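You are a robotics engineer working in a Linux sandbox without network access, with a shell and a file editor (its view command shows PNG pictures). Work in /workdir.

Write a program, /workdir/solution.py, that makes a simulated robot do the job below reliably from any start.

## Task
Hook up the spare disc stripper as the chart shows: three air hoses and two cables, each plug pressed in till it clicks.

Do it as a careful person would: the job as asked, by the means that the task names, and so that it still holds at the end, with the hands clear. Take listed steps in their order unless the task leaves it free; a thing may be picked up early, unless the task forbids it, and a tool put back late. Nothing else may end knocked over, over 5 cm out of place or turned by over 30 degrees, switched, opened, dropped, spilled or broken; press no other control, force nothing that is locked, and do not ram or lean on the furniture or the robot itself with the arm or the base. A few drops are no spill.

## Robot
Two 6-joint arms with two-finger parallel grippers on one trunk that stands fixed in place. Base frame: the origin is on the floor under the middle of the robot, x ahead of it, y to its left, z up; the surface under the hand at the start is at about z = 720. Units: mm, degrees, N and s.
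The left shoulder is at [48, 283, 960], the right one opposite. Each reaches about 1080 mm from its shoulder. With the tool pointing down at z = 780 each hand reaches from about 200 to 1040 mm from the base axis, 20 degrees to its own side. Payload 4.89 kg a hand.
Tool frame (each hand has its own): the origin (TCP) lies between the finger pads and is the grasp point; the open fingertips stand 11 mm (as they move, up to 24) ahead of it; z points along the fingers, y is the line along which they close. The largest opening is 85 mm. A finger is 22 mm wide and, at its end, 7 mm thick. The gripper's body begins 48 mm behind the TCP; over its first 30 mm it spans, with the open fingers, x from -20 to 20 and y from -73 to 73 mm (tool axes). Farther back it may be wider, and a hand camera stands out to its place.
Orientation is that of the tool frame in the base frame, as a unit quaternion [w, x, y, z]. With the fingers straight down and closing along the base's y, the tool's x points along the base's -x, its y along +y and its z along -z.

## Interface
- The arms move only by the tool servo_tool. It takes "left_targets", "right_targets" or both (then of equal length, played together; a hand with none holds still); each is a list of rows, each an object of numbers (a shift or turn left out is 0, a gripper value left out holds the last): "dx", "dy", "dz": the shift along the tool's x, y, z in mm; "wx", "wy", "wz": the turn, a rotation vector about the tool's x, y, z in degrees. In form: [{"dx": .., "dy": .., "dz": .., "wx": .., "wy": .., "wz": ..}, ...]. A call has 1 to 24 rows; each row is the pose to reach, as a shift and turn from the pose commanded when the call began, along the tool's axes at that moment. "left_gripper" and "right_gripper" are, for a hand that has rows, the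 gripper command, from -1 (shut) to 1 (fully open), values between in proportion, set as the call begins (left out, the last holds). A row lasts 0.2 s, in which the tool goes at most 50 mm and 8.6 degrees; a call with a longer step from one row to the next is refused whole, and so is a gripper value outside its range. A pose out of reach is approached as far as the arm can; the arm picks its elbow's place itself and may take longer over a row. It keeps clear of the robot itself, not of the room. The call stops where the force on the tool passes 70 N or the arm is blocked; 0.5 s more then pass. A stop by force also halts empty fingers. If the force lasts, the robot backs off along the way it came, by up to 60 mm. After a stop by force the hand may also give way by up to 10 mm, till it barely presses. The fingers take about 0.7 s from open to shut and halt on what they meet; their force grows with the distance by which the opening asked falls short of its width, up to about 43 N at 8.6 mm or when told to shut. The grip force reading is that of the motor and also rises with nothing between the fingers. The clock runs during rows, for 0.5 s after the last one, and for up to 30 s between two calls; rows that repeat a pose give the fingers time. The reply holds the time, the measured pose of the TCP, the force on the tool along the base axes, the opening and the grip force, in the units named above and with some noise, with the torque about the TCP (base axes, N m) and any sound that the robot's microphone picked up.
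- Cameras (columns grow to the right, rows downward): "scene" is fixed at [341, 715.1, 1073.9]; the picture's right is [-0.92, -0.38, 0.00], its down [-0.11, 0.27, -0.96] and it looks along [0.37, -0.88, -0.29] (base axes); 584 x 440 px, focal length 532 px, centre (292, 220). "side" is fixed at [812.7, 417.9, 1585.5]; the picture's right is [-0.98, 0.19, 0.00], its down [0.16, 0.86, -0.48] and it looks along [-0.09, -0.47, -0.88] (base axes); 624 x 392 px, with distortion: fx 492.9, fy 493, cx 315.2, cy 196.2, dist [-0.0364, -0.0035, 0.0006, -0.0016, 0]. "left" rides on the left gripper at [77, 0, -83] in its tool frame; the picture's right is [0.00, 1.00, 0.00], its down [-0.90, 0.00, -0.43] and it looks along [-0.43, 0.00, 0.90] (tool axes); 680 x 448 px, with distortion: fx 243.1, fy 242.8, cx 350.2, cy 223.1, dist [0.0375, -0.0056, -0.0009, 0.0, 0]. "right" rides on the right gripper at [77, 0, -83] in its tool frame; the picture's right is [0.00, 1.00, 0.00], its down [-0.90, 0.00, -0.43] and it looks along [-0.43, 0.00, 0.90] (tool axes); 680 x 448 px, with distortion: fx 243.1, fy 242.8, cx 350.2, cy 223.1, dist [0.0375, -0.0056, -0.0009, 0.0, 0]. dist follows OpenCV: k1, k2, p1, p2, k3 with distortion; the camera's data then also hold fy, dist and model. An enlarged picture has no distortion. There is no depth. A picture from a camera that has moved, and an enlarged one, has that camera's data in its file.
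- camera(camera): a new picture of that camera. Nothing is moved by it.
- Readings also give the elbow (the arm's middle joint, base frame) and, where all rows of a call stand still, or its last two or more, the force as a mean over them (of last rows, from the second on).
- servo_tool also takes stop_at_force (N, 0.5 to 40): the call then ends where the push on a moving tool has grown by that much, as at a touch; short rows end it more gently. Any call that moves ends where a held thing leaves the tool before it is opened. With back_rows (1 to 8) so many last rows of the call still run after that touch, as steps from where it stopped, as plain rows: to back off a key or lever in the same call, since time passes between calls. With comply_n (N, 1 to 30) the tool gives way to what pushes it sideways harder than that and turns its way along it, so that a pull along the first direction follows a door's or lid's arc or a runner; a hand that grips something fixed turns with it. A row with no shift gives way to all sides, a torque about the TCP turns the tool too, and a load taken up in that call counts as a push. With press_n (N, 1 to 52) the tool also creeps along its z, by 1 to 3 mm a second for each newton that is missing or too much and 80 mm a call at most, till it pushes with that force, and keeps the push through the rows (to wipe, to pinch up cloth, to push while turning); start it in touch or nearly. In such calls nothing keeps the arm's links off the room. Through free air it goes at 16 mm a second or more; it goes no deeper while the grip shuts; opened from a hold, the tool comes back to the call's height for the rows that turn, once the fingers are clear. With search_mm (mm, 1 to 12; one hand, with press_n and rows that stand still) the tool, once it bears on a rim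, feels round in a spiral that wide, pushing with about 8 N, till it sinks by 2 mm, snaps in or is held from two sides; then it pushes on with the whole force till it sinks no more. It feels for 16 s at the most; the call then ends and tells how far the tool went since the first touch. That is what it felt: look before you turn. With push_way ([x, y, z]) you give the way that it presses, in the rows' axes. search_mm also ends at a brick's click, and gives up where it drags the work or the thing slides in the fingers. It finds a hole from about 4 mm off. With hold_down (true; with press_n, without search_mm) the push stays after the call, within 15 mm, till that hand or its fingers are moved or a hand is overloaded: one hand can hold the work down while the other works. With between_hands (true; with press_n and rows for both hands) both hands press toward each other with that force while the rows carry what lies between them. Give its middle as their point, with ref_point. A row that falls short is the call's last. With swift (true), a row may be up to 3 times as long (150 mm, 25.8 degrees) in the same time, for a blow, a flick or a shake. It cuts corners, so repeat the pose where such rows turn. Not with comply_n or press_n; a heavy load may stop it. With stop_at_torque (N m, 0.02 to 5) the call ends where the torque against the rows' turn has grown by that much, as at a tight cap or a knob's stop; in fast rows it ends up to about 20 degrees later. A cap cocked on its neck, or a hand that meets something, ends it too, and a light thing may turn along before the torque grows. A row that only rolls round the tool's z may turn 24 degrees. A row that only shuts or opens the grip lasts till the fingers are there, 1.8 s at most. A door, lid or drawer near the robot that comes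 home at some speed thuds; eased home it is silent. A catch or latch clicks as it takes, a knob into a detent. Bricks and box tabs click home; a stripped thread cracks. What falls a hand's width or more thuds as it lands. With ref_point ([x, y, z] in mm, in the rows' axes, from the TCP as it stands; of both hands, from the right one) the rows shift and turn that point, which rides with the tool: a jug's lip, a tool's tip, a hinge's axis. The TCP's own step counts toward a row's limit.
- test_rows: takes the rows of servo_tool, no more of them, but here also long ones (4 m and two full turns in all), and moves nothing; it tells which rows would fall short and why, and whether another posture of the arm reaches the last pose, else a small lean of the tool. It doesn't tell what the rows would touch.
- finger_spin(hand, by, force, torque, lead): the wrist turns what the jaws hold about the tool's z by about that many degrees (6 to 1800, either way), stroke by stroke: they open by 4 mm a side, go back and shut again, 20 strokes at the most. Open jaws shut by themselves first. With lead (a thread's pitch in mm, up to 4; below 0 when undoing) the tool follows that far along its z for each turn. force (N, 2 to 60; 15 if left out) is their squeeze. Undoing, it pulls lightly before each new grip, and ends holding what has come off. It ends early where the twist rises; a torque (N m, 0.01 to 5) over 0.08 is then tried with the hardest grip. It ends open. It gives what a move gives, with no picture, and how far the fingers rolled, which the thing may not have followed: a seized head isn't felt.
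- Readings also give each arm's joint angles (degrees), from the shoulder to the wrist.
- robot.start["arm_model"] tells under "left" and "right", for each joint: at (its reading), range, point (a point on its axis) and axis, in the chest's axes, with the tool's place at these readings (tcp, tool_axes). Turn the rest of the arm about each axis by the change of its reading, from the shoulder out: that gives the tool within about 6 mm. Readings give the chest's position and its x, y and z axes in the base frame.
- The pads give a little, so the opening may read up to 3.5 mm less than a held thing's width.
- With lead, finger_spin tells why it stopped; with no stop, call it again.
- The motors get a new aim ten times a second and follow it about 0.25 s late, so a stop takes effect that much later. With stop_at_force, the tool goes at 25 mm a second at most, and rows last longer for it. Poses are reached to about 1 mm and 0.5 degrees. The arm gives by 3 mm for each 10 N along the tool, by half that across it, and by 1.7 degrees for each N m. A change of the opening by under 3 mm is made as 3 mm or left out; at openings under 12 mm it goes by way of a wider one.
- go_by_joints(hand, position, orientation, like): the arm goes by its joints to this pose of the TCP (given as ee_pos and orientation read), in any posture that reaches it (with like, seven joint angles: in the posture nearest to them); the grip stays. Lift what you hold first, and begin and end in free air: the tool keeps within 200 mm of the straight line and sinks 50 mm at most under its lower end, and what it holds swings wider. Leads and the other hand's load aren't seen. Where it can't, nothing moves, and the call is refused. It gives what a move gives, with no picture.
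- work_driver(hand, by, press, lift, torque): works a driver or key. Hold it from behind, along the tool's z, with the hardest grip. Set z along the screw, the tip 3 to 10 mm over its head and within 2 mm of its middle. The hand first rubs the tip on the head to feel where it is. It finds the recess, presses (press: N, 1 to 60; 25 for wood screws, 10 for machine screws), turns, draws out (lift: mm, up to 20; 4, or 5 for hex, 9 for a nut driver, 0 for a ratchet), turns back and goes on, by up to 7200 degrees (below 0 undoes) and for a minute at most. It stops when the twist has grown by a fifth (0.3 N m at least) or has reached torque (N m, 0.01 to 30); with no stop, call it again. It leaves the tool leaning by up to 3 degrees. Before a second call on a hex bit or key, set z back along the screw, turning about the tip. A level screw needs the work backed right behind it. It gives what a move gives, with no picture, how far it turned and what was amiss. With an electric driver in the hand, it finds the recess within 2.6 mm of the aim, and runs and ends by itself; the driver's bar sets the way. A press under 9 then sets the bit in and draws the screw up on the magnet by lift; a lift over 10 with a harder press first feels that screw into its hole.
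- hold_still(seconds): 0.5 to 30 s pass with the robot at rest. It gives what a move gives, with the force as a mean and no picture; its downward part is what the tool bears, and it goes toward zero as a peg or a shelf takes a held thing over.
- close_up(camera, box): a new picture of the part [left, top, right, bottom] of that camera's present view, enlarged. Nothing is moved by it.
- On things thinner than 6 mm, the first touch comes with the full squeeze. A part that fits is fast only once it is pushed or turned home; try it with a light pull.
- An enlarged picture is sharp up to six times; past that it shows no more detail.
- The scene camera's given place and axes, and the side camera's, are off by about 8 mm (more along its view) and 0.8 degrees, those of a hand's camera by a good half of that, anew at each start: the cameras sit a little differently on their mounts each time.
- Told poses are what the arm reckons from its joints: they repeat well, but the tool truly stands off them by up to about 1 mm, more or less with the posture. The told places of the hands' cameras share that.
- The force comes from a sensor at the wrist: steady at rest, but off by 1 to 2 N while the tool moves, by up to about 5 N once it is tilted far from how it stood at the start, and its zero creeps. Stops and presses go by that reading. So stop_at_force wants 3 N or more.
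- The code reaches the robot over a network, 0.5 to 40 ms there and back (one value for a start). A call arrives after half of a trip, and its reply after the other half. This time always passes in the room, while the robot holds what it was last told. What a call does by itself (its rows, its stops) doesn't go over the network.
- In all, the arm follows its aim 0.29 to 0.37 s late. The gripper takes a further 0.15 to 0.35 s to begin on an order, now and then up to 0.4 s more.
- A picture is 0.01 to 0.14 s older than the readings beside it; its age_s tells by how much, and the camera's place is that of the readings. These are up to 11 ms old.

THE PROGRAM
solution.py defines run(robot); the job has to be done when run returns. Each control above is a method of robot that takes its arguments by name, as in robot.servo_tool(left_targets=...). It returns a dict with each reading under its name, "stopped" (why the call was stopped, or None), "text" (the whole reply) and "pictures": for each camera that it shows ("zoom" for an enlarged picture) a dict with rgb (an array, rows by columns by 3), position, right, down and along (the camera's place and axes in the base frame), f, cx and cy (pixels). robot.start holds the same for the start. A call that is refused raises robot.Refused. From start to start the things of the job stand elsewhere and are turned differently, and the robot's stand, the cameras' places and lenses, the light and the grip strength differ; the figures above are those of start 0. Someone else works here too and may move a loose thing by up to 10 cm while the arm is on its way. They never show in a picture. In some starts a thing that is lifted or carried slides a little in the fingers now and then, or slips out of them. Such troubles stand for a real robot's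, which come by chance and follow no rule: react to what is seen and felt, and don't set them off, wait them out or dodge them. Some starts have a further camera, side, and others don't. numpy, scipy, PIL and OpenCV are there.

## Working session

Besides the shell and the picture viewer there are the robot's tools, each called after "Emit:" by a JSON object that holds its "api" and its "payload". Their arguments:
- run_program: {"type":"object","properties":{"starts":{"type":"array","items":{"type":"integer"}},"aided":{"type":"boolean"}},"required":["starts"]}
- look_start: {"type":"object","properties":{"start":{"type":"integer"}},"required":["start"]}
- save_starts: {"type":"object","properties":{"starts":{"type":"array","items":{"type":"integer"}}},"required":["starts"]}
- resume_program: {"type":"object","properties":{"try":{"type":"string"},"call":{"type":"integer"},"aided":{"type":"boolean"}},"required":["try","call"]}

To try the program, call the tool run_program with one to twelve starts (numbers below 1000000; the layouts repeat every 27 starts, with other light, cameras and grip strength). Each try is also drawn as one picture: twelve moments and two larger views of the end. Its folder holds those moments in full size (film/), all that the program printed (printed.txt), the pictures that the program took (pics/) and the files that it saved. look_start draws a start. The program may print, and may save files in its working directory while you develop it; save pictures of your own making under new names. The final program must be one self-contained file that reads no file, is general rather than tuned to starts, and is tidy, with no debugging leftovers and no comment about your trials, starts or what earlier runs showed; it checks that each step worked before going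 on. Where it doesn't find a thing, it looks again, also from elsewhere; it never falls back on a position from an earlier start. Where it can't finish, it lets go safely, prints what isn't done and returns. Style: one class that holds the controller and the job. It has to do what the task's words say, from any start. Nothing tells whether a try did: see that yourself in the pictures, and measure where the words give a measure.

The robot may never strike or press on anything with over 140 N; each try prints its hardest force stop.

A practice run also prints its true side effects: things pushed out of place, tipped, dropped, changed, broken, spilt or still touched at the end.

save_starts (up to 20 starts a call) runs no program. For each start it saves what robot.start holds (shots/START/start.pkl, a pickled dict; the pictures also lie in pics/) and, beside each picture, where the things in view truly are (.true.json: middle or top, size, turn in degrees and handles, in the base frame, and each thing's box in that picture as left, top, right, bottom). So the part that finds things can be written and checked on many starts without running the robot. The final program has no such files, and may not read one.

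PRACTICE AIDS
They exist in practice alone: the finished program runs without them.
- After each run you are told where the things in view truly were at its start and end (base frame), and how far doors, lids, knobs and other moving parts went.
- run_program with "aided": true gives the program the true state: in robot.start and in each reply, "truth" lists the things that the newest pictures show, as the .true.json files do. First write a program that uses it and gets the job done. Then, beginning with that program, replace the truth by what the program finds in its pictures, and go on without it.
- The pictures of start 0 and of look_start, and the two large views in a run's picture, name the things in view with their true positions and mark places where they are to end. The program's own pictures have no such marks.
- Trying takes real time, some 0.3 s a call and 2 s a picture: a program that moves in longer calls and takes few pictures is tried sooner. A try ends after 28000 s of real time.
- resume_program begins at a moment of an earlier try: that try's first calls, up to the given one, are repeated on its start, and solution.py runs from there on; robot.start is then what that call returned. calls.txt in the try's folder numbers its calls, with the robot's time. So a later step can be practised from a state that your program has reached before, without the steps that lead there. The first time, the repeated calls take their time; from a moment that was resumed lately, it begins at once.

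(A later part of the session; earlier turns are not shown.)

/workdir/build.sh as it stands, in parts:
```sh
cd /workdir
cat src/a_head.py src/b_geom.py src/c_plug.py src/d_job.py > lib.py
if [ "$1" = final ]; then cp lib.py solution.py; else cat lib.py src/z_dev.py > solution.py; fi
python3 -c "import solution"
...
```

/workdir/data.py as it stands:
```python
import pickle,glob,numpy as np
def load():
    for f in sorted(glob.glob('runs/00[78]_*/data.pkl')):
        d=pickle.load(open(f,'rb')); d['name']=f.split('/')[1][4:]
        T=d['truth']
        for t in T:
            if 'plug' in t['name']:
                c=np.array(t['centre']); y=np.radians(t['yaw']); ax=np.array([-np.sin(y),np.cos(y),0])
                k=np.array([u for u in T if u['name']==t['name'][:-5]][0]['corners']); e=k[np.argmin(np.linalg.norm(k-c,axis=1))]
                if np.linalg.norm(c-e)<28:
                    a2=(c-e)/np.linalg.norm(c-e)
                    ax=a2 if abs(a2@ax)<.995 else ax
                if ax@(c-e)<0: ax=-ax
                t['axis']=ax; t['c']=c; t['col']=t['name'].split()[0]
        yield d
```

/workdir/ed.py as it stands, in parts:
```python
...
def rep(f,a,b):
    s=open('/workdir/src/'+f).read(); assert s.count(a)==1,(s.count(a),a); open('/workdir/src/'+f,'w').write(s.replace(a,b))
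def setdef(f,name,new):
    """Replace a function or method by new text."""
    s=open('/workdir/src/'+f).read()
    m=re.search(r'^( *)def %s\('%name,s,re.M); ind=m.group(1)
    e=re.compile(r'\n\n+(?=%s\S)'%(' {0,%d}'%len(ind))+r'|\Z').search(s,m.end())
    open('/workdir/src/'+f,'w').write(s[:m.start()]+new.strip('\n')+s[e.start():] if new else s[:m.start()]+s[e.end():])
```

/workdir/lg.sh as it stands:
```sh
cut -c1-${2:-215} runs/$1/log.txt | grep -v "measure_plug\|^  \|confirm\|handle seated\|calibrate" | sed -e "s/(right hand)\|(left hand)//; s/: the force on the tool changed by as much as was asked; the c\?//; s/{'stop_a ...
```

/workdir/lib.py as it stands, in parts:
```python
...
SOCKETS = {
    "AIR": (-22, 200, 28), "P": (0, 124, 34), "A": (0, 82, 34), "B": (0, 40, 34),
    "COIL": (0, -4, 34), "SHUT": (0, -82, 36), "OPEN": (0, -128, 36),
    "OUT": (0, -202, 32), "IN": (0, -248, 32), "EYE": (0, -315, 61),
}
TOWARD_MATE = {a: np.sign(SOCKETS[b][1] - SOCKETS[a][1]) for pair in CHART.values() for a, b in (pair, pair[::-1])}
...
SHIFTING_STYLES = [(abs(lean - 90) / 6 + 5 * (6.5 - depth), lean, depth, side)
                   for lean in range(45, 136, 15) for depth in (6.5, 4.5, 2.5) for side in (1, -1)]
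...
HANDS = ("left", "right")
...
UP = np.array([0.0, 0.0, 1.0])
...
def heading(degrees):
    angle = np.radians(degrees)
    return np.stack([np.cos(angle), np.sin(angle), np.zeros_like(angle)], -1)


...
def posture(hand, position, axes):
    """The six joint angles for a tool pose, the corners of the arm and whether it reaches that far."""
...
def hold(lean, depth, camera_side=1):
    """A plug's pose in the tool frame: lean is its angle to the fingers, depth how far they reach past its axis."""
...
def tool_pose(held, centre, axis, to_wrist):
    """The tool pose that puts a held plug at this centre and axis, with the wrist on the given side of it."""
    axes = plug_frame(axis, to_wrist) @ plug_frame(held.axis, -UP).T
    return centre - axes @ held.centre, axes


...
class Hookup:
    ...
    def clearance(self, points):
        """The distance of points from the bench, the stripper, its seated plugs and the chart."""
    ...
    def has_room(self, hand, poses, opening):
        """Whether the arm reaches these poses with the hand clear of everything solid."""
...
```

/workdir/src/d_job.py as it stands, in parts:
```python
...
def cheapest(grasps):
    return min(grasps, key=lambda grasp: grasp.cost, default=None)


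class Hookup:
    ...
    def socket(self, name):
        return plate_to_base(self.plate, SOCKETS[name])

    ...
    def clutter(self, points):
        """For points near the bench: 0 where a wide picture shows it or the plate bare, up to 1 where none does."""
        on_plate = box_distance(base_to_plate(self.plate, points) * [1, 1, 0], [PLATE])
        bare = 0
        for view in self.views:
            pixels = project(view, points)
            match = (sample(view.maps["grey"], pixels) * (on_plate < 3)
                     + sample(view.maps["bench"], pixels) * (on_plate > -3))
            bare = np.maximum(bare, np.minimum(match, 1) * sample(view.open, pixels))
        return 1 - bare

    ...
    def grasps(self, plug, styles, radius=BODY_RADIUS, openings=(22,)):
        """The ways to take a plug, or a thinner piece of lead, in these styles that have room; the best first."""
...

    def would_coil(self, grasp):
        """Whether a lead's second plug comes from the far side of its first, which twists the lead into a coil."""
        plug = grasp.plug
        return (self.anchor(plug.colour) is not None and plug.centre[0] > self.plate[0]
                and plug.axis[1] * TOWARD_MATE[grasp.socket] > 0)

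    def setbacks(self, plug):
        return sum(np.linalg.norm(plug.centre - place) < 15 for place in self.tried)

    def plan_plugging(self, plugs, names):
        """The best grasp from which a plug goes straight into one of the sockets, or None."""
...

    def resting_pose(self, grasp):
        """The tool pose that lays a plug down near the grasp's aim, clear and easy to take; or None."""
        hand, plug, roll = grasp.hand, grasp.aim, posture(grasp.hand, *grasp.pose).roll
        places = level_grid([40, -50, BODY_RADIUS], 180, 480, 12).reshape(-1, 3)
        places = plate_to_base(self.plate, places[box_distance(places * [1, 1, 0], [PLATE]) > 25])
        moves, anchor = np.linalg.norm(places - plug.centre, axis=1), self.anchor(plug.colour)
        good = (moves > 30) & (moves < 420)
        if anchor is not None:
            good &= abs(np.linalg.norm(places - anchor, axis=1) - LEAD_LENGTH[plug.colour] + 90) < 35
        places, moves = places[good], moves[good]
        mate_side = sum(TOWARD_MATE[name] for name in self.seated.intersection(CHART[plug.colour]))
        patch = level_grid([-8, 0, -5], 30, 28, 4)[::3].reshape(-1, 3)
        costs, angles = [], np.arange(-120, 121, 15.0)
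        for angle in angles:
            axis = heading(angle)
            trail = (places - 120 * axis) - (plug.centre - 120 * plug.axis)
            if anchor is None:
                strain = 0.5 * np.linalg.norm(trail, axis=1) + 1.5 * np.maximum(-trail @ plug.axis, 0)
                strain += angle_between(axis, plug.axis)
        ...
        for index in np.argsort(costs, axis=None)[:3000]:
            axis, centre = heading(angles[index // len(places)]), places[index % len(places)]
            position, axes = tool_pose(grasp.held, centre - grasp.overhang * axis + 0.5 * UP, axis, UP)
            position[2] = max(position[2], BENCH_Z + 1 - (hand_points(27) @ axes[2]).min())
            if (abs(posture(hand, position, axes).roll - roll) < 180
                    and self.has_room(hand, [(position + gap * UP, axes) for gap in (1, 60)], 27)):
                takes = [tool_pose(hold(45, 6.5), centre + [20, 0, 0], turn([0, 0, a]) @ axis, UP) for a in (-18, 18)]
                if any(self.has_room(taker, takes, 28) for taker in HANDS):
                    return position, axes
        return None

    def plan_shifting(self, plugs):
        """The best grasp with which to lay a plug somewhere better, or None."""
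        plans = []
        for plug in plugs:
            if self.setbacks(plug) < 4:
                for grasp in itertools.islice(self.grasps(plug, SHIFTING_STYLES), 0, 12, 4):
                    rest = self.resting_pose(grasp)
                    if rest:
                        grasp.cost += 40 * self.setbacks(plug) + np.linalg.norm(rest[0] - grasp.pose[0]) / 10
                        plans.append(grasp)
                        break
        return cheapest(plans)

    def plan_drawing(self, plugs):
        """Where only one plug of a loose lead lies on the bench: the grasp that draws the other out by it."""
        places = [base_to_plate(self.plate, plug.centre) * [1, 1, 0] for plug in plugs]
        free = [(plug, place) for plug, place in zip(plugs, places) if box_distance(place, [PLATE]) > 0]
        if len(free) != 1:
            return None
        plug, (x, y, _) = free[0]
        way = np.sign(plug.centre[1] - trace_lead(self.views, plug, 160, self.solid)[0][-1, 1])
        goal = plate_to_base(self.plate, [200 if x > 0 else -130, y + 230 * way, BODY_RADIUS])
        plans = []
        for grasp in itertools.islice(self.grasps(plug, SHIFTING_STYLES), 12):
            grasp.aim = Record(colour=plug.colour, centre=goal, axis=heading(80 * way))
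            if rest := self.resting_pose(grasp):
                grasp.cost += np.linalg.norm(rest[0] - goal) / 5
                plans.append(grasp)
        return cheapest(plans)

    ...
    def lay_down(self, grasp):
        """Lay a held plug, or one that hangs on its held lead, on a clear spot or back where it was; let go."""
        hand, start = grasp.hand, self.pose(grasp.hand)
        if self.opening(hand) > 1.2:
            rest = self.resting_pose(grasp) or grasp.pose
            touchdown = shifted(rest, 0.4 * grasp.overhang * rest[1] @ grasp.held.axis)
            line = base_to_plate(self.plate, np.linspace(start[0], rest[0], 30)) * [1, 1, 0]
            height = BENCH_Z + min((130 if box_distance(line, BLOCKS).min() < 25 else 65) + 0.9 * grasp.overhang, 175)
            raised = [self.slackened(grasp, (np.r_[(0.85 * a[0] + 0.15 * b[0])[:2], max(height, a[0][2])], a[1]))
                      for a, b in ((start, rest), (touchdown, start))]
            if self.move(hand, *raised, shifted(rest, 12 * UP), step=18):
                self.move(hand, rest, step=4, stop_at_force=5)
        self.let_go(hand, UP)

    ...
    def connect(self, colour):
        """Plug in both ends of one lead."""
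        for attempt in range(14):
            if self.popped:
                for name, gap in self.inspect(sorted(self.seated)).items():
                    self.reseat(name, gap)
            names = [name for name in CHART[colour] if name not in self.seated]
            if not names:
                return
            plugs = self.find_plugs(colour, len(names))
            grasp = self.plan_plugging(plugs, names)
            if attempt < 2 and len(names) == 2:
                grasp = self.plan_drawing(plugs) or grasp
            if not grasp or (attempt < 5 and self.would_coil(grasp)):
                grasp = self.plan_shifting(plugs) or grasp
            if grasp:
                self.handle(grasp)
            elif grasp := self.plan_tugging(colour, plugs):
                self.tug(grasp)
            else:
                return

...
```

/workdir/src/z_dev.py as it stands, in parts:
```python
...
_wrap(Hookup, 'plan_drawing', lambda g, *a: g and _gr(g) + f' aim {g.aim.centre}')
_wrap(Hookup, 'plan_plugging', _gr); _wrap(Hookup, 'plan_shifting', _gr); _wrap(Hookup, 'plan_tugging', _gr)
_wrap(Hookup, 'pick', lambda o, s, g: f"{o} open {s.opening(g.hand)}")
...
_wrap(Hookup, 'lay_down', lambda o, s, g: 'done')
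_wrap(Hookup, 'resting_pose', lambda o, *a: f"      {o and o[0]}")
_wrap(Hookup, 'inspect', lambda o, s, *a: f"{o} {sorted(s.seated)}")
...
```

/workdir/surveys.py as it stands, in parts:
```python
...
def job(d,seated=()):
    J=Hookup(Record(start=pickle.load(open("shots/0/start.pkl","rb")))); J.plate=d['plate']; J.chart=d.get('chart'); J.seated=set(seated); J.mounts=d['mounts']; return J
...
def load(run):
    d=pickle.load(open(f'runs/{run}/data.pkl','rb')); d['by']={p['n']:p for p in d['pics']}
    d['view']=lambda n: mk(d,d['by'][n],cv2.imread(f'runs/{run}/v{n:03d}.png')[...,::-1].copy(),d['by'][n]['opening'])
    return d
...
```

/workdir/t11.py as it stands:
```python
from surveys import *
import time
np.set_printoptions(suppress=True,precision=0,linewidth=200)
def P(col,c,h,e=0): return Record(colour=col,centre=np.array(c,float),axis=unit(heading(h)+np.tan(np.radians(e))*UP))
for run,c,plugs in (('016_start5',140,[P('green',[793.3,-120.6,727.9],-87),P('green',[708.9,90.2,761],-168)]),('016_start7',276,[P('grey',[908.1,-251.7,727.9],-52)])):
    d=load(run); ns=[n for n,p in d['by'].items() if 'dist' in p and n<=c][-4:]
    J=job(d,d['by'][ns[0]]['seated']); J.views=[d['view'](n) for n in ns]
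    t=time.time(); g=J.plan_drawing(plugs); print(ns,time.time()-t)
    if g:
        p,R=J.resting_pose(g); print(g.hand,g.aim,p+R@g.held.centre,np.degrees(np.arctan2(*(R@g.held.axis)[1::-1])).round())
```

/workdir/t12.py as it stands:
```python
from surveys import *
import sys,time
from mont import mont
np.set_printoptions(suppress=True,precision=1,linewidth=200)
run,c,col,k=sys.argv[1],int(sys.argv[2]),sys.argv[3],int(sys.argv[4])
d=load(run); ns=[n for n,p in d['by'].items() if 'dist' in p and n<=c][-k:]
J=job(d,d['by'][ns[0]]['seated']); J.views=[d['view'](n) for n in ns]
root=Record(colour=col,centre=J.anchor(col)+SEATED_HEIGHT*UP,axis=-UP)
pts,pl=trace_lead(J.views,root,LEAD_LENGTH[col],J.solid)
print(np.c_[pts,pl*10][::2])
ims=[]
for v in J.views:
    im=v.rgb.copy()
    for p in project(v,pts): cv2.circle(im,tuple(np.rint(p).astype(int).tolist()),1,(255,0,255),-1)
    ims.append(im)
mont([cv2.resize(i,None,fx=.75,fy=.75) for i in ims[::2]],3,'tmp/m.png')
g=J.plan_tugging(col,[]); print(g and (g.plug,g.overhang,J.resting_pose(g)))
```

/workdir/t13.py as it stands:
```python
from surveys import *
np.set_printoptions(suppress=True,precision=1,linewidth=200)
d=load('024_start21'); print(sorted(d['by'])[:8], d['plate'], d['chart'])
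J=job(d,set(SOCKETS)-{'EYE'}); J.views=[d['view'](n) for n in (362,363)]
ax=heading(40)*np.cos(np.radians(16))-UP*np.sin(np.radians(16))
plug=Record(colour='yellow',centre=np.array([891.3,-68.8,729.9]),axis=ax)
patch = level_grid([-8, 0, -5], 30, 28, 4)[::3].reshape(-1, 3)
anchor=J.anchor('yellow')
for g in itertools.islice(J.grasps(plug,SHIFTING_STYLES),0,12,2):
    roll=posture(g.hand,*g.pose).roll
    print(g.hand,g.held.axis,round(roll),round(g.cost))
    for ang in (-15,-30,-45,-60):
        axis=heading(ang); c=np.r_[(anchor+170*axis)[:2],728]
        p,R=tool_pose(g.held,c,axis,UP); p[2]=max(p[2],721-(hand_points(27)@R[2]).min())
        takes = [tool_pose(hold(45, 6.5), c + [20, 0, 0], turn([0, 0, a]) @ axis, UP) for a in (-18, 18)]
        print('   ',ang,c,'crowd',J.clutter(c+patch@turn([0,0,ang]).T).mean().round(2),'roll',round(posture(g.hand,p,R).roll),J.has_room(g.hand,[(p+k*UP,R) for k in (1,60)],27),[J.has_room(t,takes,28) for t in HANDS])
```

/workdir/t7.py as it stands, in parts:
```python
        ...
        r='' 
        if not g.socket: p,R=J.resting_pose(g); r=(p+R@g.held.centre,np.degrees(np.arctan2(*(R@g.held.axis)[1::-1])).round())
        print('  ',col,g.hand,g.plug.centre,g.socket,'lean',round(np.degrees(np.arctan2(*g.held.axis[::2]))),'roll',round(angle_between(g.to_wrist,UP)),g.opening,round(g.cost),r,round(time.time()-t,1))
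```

View /workdir/tmp/m.png

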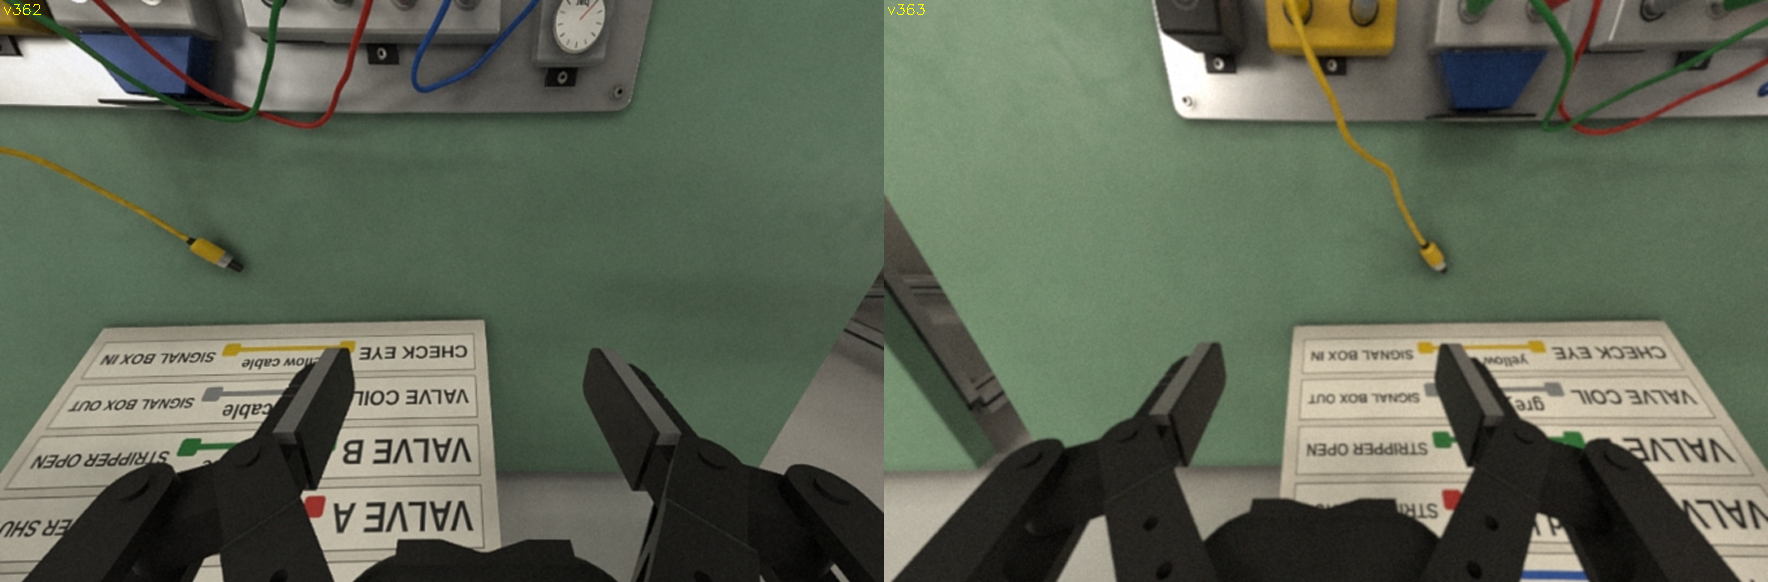

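```bash
cd /workdir && cat >> t13.py <<'E'
print()
for c in ([862,-242],[845,-283],[818,-318],[783,-345],[820,-240],[850,-100],[850,100],[850,250]):
    c=np.r_[c,728]
    for h in HANDS:
        s=''
        for a in range(-120,121,10):
            P=tool_pose(hold(45,6.5),c,heading(a),UP); A=posture(h,*P)
            s+=('Y' if J.has_room(h,[P],28) else 'r' if not A.reaches else 'c' if J.clearance(A.corners).min()<=60 else '-')+('|' if a in(-10,0) else '')
        print(c,h.ljust(5),s)
c=np.array([845,-283,728.])
for a in range(-70,30,10):
    P=tool_pose(hold(45,6.5),c,heading(a),UP); A=posture('right',*P); print(a,A.joints,J.clearance(A.corners))
E
python3 t13.py | tail -27
```

```text
[ 862 -242  728] left  rrrrYcccrrcc|r|rrrrrrrrrrrr
[ 862 -242  728] right rrYYYYYYYccc|r|rcccYYYYYYYY
[ 845 -283  728] left  rrrrrcccrrcr|r|rrrrrrrrrrrr
[ 845 -283  728] right rYYYYYYccccr|r|rccYYYYYYYYY
[ 818 -318  728] left  rrrrrcccrrrr|r|rrrrrrrrrrrr
[ 818 -318  728] right YYYYYYcccccr|r|cYYYYYYYYYYY
[ 783 -345  728] left  rrrrrccrrrcr|r|rrrrrrrrrrrr
[ 783 -345  728] right YYYYcccccccr|r|YYYYYYYYYYYY
[ 820 -240  728] left  rrrYYcccrrcc|c|crrrrrrrrrrr
[ 820 -240  728] right rYYYYYcccccc|r|rcccccYYYYYY
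[ 850 -100  728] left  rrYYYYcccrrc|c|ccccrrrrrrrr
[ 850 -100  728] right rrrrYYYYcccc|c|rrcccYYYYYYY
[850 100 728] left  YYYYYYYYccrr|c|ccccYYYYrrrr
[850 100 728] right rrrrrrrrcccc|c|crrcccYYYYrr
[850 250 728] left  YYYYYYYYYYcr|r|ccccYYYYYYrr
[850 250 728] right rrrrrrrrrrrr|r|ccrrcccYrrrr
-70 [ 14.   62.   68.1 136.1 134.7 -98.5] [367.4 119.  119.  115.  112.4 125.4 143.1  81.5]
-60 [  13.5   60.5   75.   151.3  132.7 -112.7] [377.6 102.1 102.1  98.1  91.3 125.4 143.1  70.1]
-50 [  12.5   59.4   80.8  165.   128.8 -126.4] [384.6  87.5  94.5  83.5  78.9 125.4 143.1  58.7]
-40 [  11.    58.5   85.8  176.4  123.3 -138.9] [390.3  83.2  83.2  76.2  69.8 125.4 143.1  51.8]
-30 [   8.9   57.7   90.   185.6  116.4 -150.3] [395.3  75.   76.1  75.   78.4 125.4 143.1  51.7]
-20 [   6.4   56.9   93.6  192.4  108.3 -160.7] [399.9  69.7 103.4  69.7  87.6 129.4 143.1  51.7]
-10 [   3.5   56.3   96.4  196.9   99.5 -170.4] [403.9  94.5 117.7  75.2  93.1 129.4 147.1  56.9]
0 [   0.3   55.8   98.2  199.    90.2 -179.8] [407.1 116.7 126.7  77.3  94.9 129.4 147.1  58.7]
10 [ -2.9  55.4  99.1 198.8  80.9 170.8] [409.5 127.6 127.6  75.2  93.  129.4 147.1  58.7]
20 [ -6.   55.1  99.  196.1  72.  161. ] [411.2 130.5 130.5  69.6  87.4 136.4 148.3  58.7]
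```

```bash
cd /workdir && cat > e30.py <<'E'
from ed import *
f='d_job.py'
rep(f,"        bare = 0\n","        bare = np.zeros(points.shape[:-1])\n")
rep(f,'''    def resting_pose(self, grasp):
        """The tool pose that lays a plug down near the grasp's aim, clear and easy to take; or None."""
        hand, plug, roll = grasp.hand, grasp.aim, posture(grasp.hand, *grasp.pose).roll
''','''    def resting_pose(self, grasp, start):
        """A tool pose that lays a plug down near the grasp's aim, clear and easy to take (or None), and its cost."""
        hand, plug, roll = grasp.hand, grasp.aim, posture(grasp.hand, *start).roll
''')
rep(f,'''        places, moves = places[good], moves[good]
''','''        if not good.any():
            return None, np.inf
        places, moves = places[good], moves[good]
''')
rep(f,'''                    return position, axes
        return None
''','''                    return (position, axes), np.ravel(costs)[index]
        return None, np.inf
''')
setdef(f,'plan_shifting','''
    def plan_shifting(self, plugs):
        """The best grasp with which to lay a plug somewhere better, or None."""
        plans = {}
        for number, plug in enumerate(plugs):
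            if self.setbacks(plug) < 4:
                for grasp in itertools.islice(self.grasps(plug, SHIFTING_STYLES), 30):
                    plans.setdefault((number, grasp.hand, grasp.held.axis[0] > 0), grasp)
        for grasp in plans.values():
            grasp.cost += 40 * self.setbacks(grasp.plug) + self.resting_pose(grasp, grasp.pose)[1] / 5
        return cheapest(grasp for grasp in plans.values() if grasp.cost < np.inf)
''')
rep(f,"            if rest := self.resting_pose(grasp):\n","            if rest := self.resting_pose(grasp, grasp.pose)[0]:\n")
rep(f,"            rest = self.resting_pose(grasp) or grasp.pose\n","            rest = self.resting_pose(grasp, start)[0] or grasp.pose\n")
setdef(f,'would_coil','''
    def would_coil(self, grasp):
        """Whether a second plug would go from the far side of the first up to a higher socket.

        That twists the lead into a coil, which then gets under the plug.
        """
        plug, anchor = grasp.plug, self.anchor(grasp.plug.colour)
        return (anchor is not None and self.socket(grasp.socket)[2] > anchor[2] + 20
                and plug.centre[0] > self.plate[0] and plug.axis[1] * TOWARD_MATE[grasp.socket] > 0)
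''')
rep(f,"(attempt < 5 and self.would_coil(grasp))","(attempt < 4 and self.would_coil(grasp))")
rep('z_dev.py','''lambda o, *a: f"      {o and o[0]}")''','''lambda o, *a: f"      {o[0] and o[0][0]} cost {o[1]:.0f}")''')
E
python3 e30.py && sed -i 's/p,R=J.resting_pose(g);/p,R=J.resting_pose(g,g.pose)[0];/' t7.py && grep -n resting_pose t1[12].py; sh build.sh && cat > t14.py <<'E'
from surveys import *
import time
np.set_printoptions(suppress=True,precision=1,linewidth=200)
d=load('024_start21')
J=job(d,set(SOCKETS)-{'EYE'}); J.views=[d['view'](n) for n in (362,363)]
ax=heading(40)*np.cos(np.radians(16))-UP*np.sin(np.radians(16))
plug=Record(colour='yellow',centre=np.array([891.3,-68.8,729.9]),axis=ax)
t=time.time(); g=J.plan_shifting([plug]); (p,R),c=J.resting_pose(g,g.pose); print(g.hand,g.held.axis,g.cost,p+R@g.held.centre,R@g.held.axis,c,time.time()-t)
E
python3 t14.py; python3 t7.py | grep -v "^[0-9]" | awk '{printf "%s %s %s | ", $1,$2,$0~/None/?"SHIFT":$(NF-8)} /yellow/{print ""}' | head -30
```

```text
t11.py:10:        p,R=J.resting_pose(g); print(g.hand,g.aim,p+R@g.held.centre,np.degrees(np.arctan2(*(R@g.held.axis)[1::-1])).round())
t12.py:17:g=J.plan_tugging(col,[]); print(g and (g.plug,g.overhang,J.resting_pose(g)))
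1413 lines
right [-1.   0.   0.3] 33.75179787659509 [ 881.9 -204.4  728.3] [ 0.9 -0.5  0. ] 154.52625244020737 2.8713557720184326
blue left 728.] | red right 762.] | green left 728.] | grey right 728.] | yellow right 728.] | 
blue left 728.] | red right 728.] | green right 728.] | grey right 728.] | yellow right 728.] | 
blue right 728.] | red right 728.] | green left 728.] | grey right SHIFT | yellow right 728.] | 
blue right 728.] | red right 728.] | green right 728.] | grey right 728.] | yellow right SHIFT | 
blue left 728.] | red left 733.] | green left 728.] | grey right 728.] | yellow left 728.] | 
blue left 728.] | red right SHIFT | green right 728.] | grey right 728.] | yellow left 728.] | 
blue left 728.] | red right 728.] | green left 728.] | grey right 728.] | yellow right 728.] | 
blue left 728.] | red right 728.] | green left 728.] | grey left 728.] | yellow left SHIFT | 
blue left 728.] | red right 728.] | green left 728.] | grey right 728.] | yellow right 728.] | 
blue right 728.] | red right SHIFT | green left 728.] | grey left 728.] | yellow left 728.] | 
```

```bash
cd /workdir && sed -i 's/p,R=J.resting_pose(g);/p,R=J.resting_pose(g,g.pose)[0];/' t11.py && sed -i 's/J.resting_pose(g))/J.resting_pose(g,g.pose))/' t12.py && python3 t7.py | grep "yellow\|^[0-9]" | cut -c1-150
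```

```text
1 [698. -50. 720.  -0.] [ 984. -188.  720.   -3.]
   yellow right [ 913. -279.  728.] EYE lean 53 roll 0 22 31  0.1
13 [698.   0. 720.  -0.] [ 952. -114.  720.    1.]
   yellow right [863. 197. 728.] EYE lean 45 roll 5 22 85  0.1
16 [698.   0. 720.   0.] [956.  38. 720.  -1.]
   yellow right [ 904. -252.  728.] EYE lean 53 roll 0 22 32  0.1
0 [698.  -1. 721.  -0.] [984. -43. 721.   1.]
   yellow right [ 909. -160.  728.] None lean 90 roll 0 22 25 (array([ 894., -207.,  729.]), np.float64(-60.0)) 3.2
12 [698.  99. 720.   0.] [1004.   65.  720.   -3.]
   yellow left [953.   6. 728.] EYE lean 37 roll 0 22 73  0.1
14 [698.  50. 720.  -0.] [976. -64. 720.   1.]
   yellow left [931. -50. 728.] EYE lean 45 roll 0 22 82  0.1
19 [699.  49. 720.  -0.] [957.  87. 720.  -0.]
   yellow right [930.  85. 728.] EYE lean 45 roll 5 22 76  0.1
2 [698.  50. 720.  -0.] [1000.   15.  720.    3.]
   yellow left [957. 239. 728.] None lean 105 roll 0 22 34 (array([919., 252., 729.]), np.float64(60.0)) 2.6
20 [698. -50. 720.  -0.] [1004.  -76.  720.    4.]
   yellow right [ 865. -194.  728.] EYE lean 45 roll 0 22 60  0.0
9 [698.  99. 721.  -0.] [1016.   33.  721.   -0.]
   yellow left [961. -15. 728.] EYE lean 45 roll 0 22 64  0.0
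```

Emit:
{"api": "resume_program", "payload": {"try": "017_start21", "call": 360, "aided": true}}

```text
start 21: the program ran to its end; ended at 689 s after 59 calls; force stops 0; side effects: none; picture: runs/026_start21/film.png
truly, at the start (base frame, mm): blue hose middle [567.0, -44.0, 723.0]; blue hose plug middle [576.0, 126.0, 728.0], turned -3.0 degrees; blue hose plug middle [557.0, -213.0, 728.0], turned 177.0 degrees; red hose middle [798.0, -19.0, 724.0]; red hose plug middle [806.0, 165.0, 728.0], turned 175.0 degrees; red hose plug middle [796.0, -203.0, 728.0], turned -2.0 degrees; green hose middle [828.0, 50.0, 723.0]; green hose plug middle [843.0, 232.0, 728.0], turned 176.0 degrees; green hose plug middle [777.0, -119.0, 728.0], turned -18.0 degrees; grey cable middle [875.0, 24.0, 723.0]; grey cable plug middle [885.0, 219.0, 728.0], turned 179.0 degrees; grey cable plug middle [865.0, -171.0, 728.0], turned -178.0 degrees; yellow cable middle [930.0, 8.0, 723.0]; yellow cable plug middle [931.0, 163.0, 728.0], turned -178.0 degrees; yellow cable plug middle [930.0, -147.0, 728.0], turned -9.0 degrees
truly, at the end (base frame, mm): blue hose middle [718.0, 186.0, 775.0]; blue hose plug middle [676.0, 250.0, 757.0], turned 1.0 degrees; blue hose plug middle [698.0, 174.0, 763.0], turned 166.0 degrees; red hose middle [740.0, 45.0, 779.0]; red hose plug middle [698.0, 132.0, 763.0], turned -15.0 degrees; red hose plug middle [698.0, -32.0, 765.0], turned -164.0 degrees; green hose middle [736.0, 3.0, 794.0]; green hose plug middle [698.0, 90.0, 763.0], turned 2.0 degrees; green hose plug middle [697.0, -78.0, 765.0], turned 131.0 degrees; grey cable middle [714.0, -63.0, 855.0]; grey cable plug middle [698.0, 46.0, 763.0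], turned -1.0 degrees; grey cable plug middle [698.0, -152.0, 761.0], turned 164.0 degrees; yellow cable middle [710.0, -230.0, 861.0]; yellow cable plug middle [698.0, -265.0, 790.0], turned 37.0 degrees; yellow cable plug middle [698.0, -198.0, 761.0], turned -173.0 degrees
All ten plugs are home.
```

```bash
cd /workdir && sh lg.sh 026_start21 | head -40
```

```text
[602 c365] find_plugs yellow 1 ['[891.2 -68.8 730.1] h40 e-17'] TRUE [([891 -69 730] -108 73) ([698 -198 761] -173 1)] 
[602 c365] plan_plugging right [891.2 -68.8 730.1] h40 e-17 -> EYE held [ 1.7 0. 27.5] lean 45 wrist [0.22 0.18 0.96] open 22 cost 9 
[602 c365] resting_pose [817.6 -64.6 747.9] cost 517 
[602 c365] resting_pose [ 867.4 -196.1 747.9] cost 155 
[602 c365] resting_pose None cost inf 
[602 c365] resting_pose [ 797.8 -267.8 746.6] cost 261 
[602 c365] plan_shifting right [891.2 -68.8 730.1] h40 e-17 -> None held [-11.1 0. 23.2] lean -75 wrist [0.22 0.18 0.96] open 22 cost 34 
[619 c373] pick True open 15.2 
[619 c374] look_in_hand [-10.6 -1.2 22.6] lean -74.6 open 15.2 base [901.4 -61.1 771.5] tilt 73.8 TRUE [([901 -61 773] -107 73) ([698 -198 761] -173 1)] 
[619 c374] resting_pose [ 868.4 -195.3 747.3] cost 155 
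[630 c379] lay_down done 
[634 c384] find_plugs yellow 1 ['[ 925.6 -203.3 728.8] h-20 e-15'] TRUE [([925 -204 730] -131 75) ([698 -198 761] -173 1)] 
[634 c384] plan_plugging right [ 925.6 -203.3 728.8] h-20 e-15 -> EYE held [ 1.7 0. 27.5] lean 45 wrist [0.24 -0.09 0.97] open 22 cost -1 
[650 c392] pick True open 15.7 
[650 c393] look_in_hand [ 1.9 -0.7 28.2] lean 45.3 open 15.7 base [ 936.9 -206.3 771.1] tilt 76.2 TRUE [([937 -207 772] -129 75) ([698 -198 761] -173 1)] 
[659 c396] look_in_hand [ 1.8 -1. 28.2] lean 45.5 open 15.7 base [ 698.3 -265.6 822. ] tilt 0.4 TRUE [([698 -265 823] 37 1) ([698 -198 761] -173 1)] 
[666 c401] servo right {} [679 -264.4 810.1] [2.6 0.3 14.3] open 15.2 None ['heard: snap']
[670 c402] insert True off [ 0.6 -0.2 -0.7] 
[681 c407] measure_standing red [698. 131.7 753.9] -0.5 
[681 c408] measure_standing blue [676.1 249.7 747.9] -0.4 
[681 c409] measure_standing green [698. 89.7 753.9] -0.5 
[681 c410] measure_standing grey [698. 45.7 753.9] -0.4 
[681 c411] measure_standing yellow [ 697.8 -265.3 780.9] -0.7 
[681 c412] measure_standing yellow [ 697.9 -198.3 751.9] -1.3 
[681 c413] measure_standing green [697.9 -78.3 755.9] -0.6 
[681 c414] measure_standing grey [ 697.9 -152.3 751.9] -1.1 
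[681 c415] measure_standing blue [698.1 173.7 753.9] -0.5 
[681 c416] measure_standing red [698. -32.3 755.9] -0.7 
[684 c417] inspect {} ['A' 'AIR' 'B' 'COIL' 'EYE' 'IN' 'OPEN' 'OUT' 'P' 'SHUT'] 
[689 c419] END [] real 124
```

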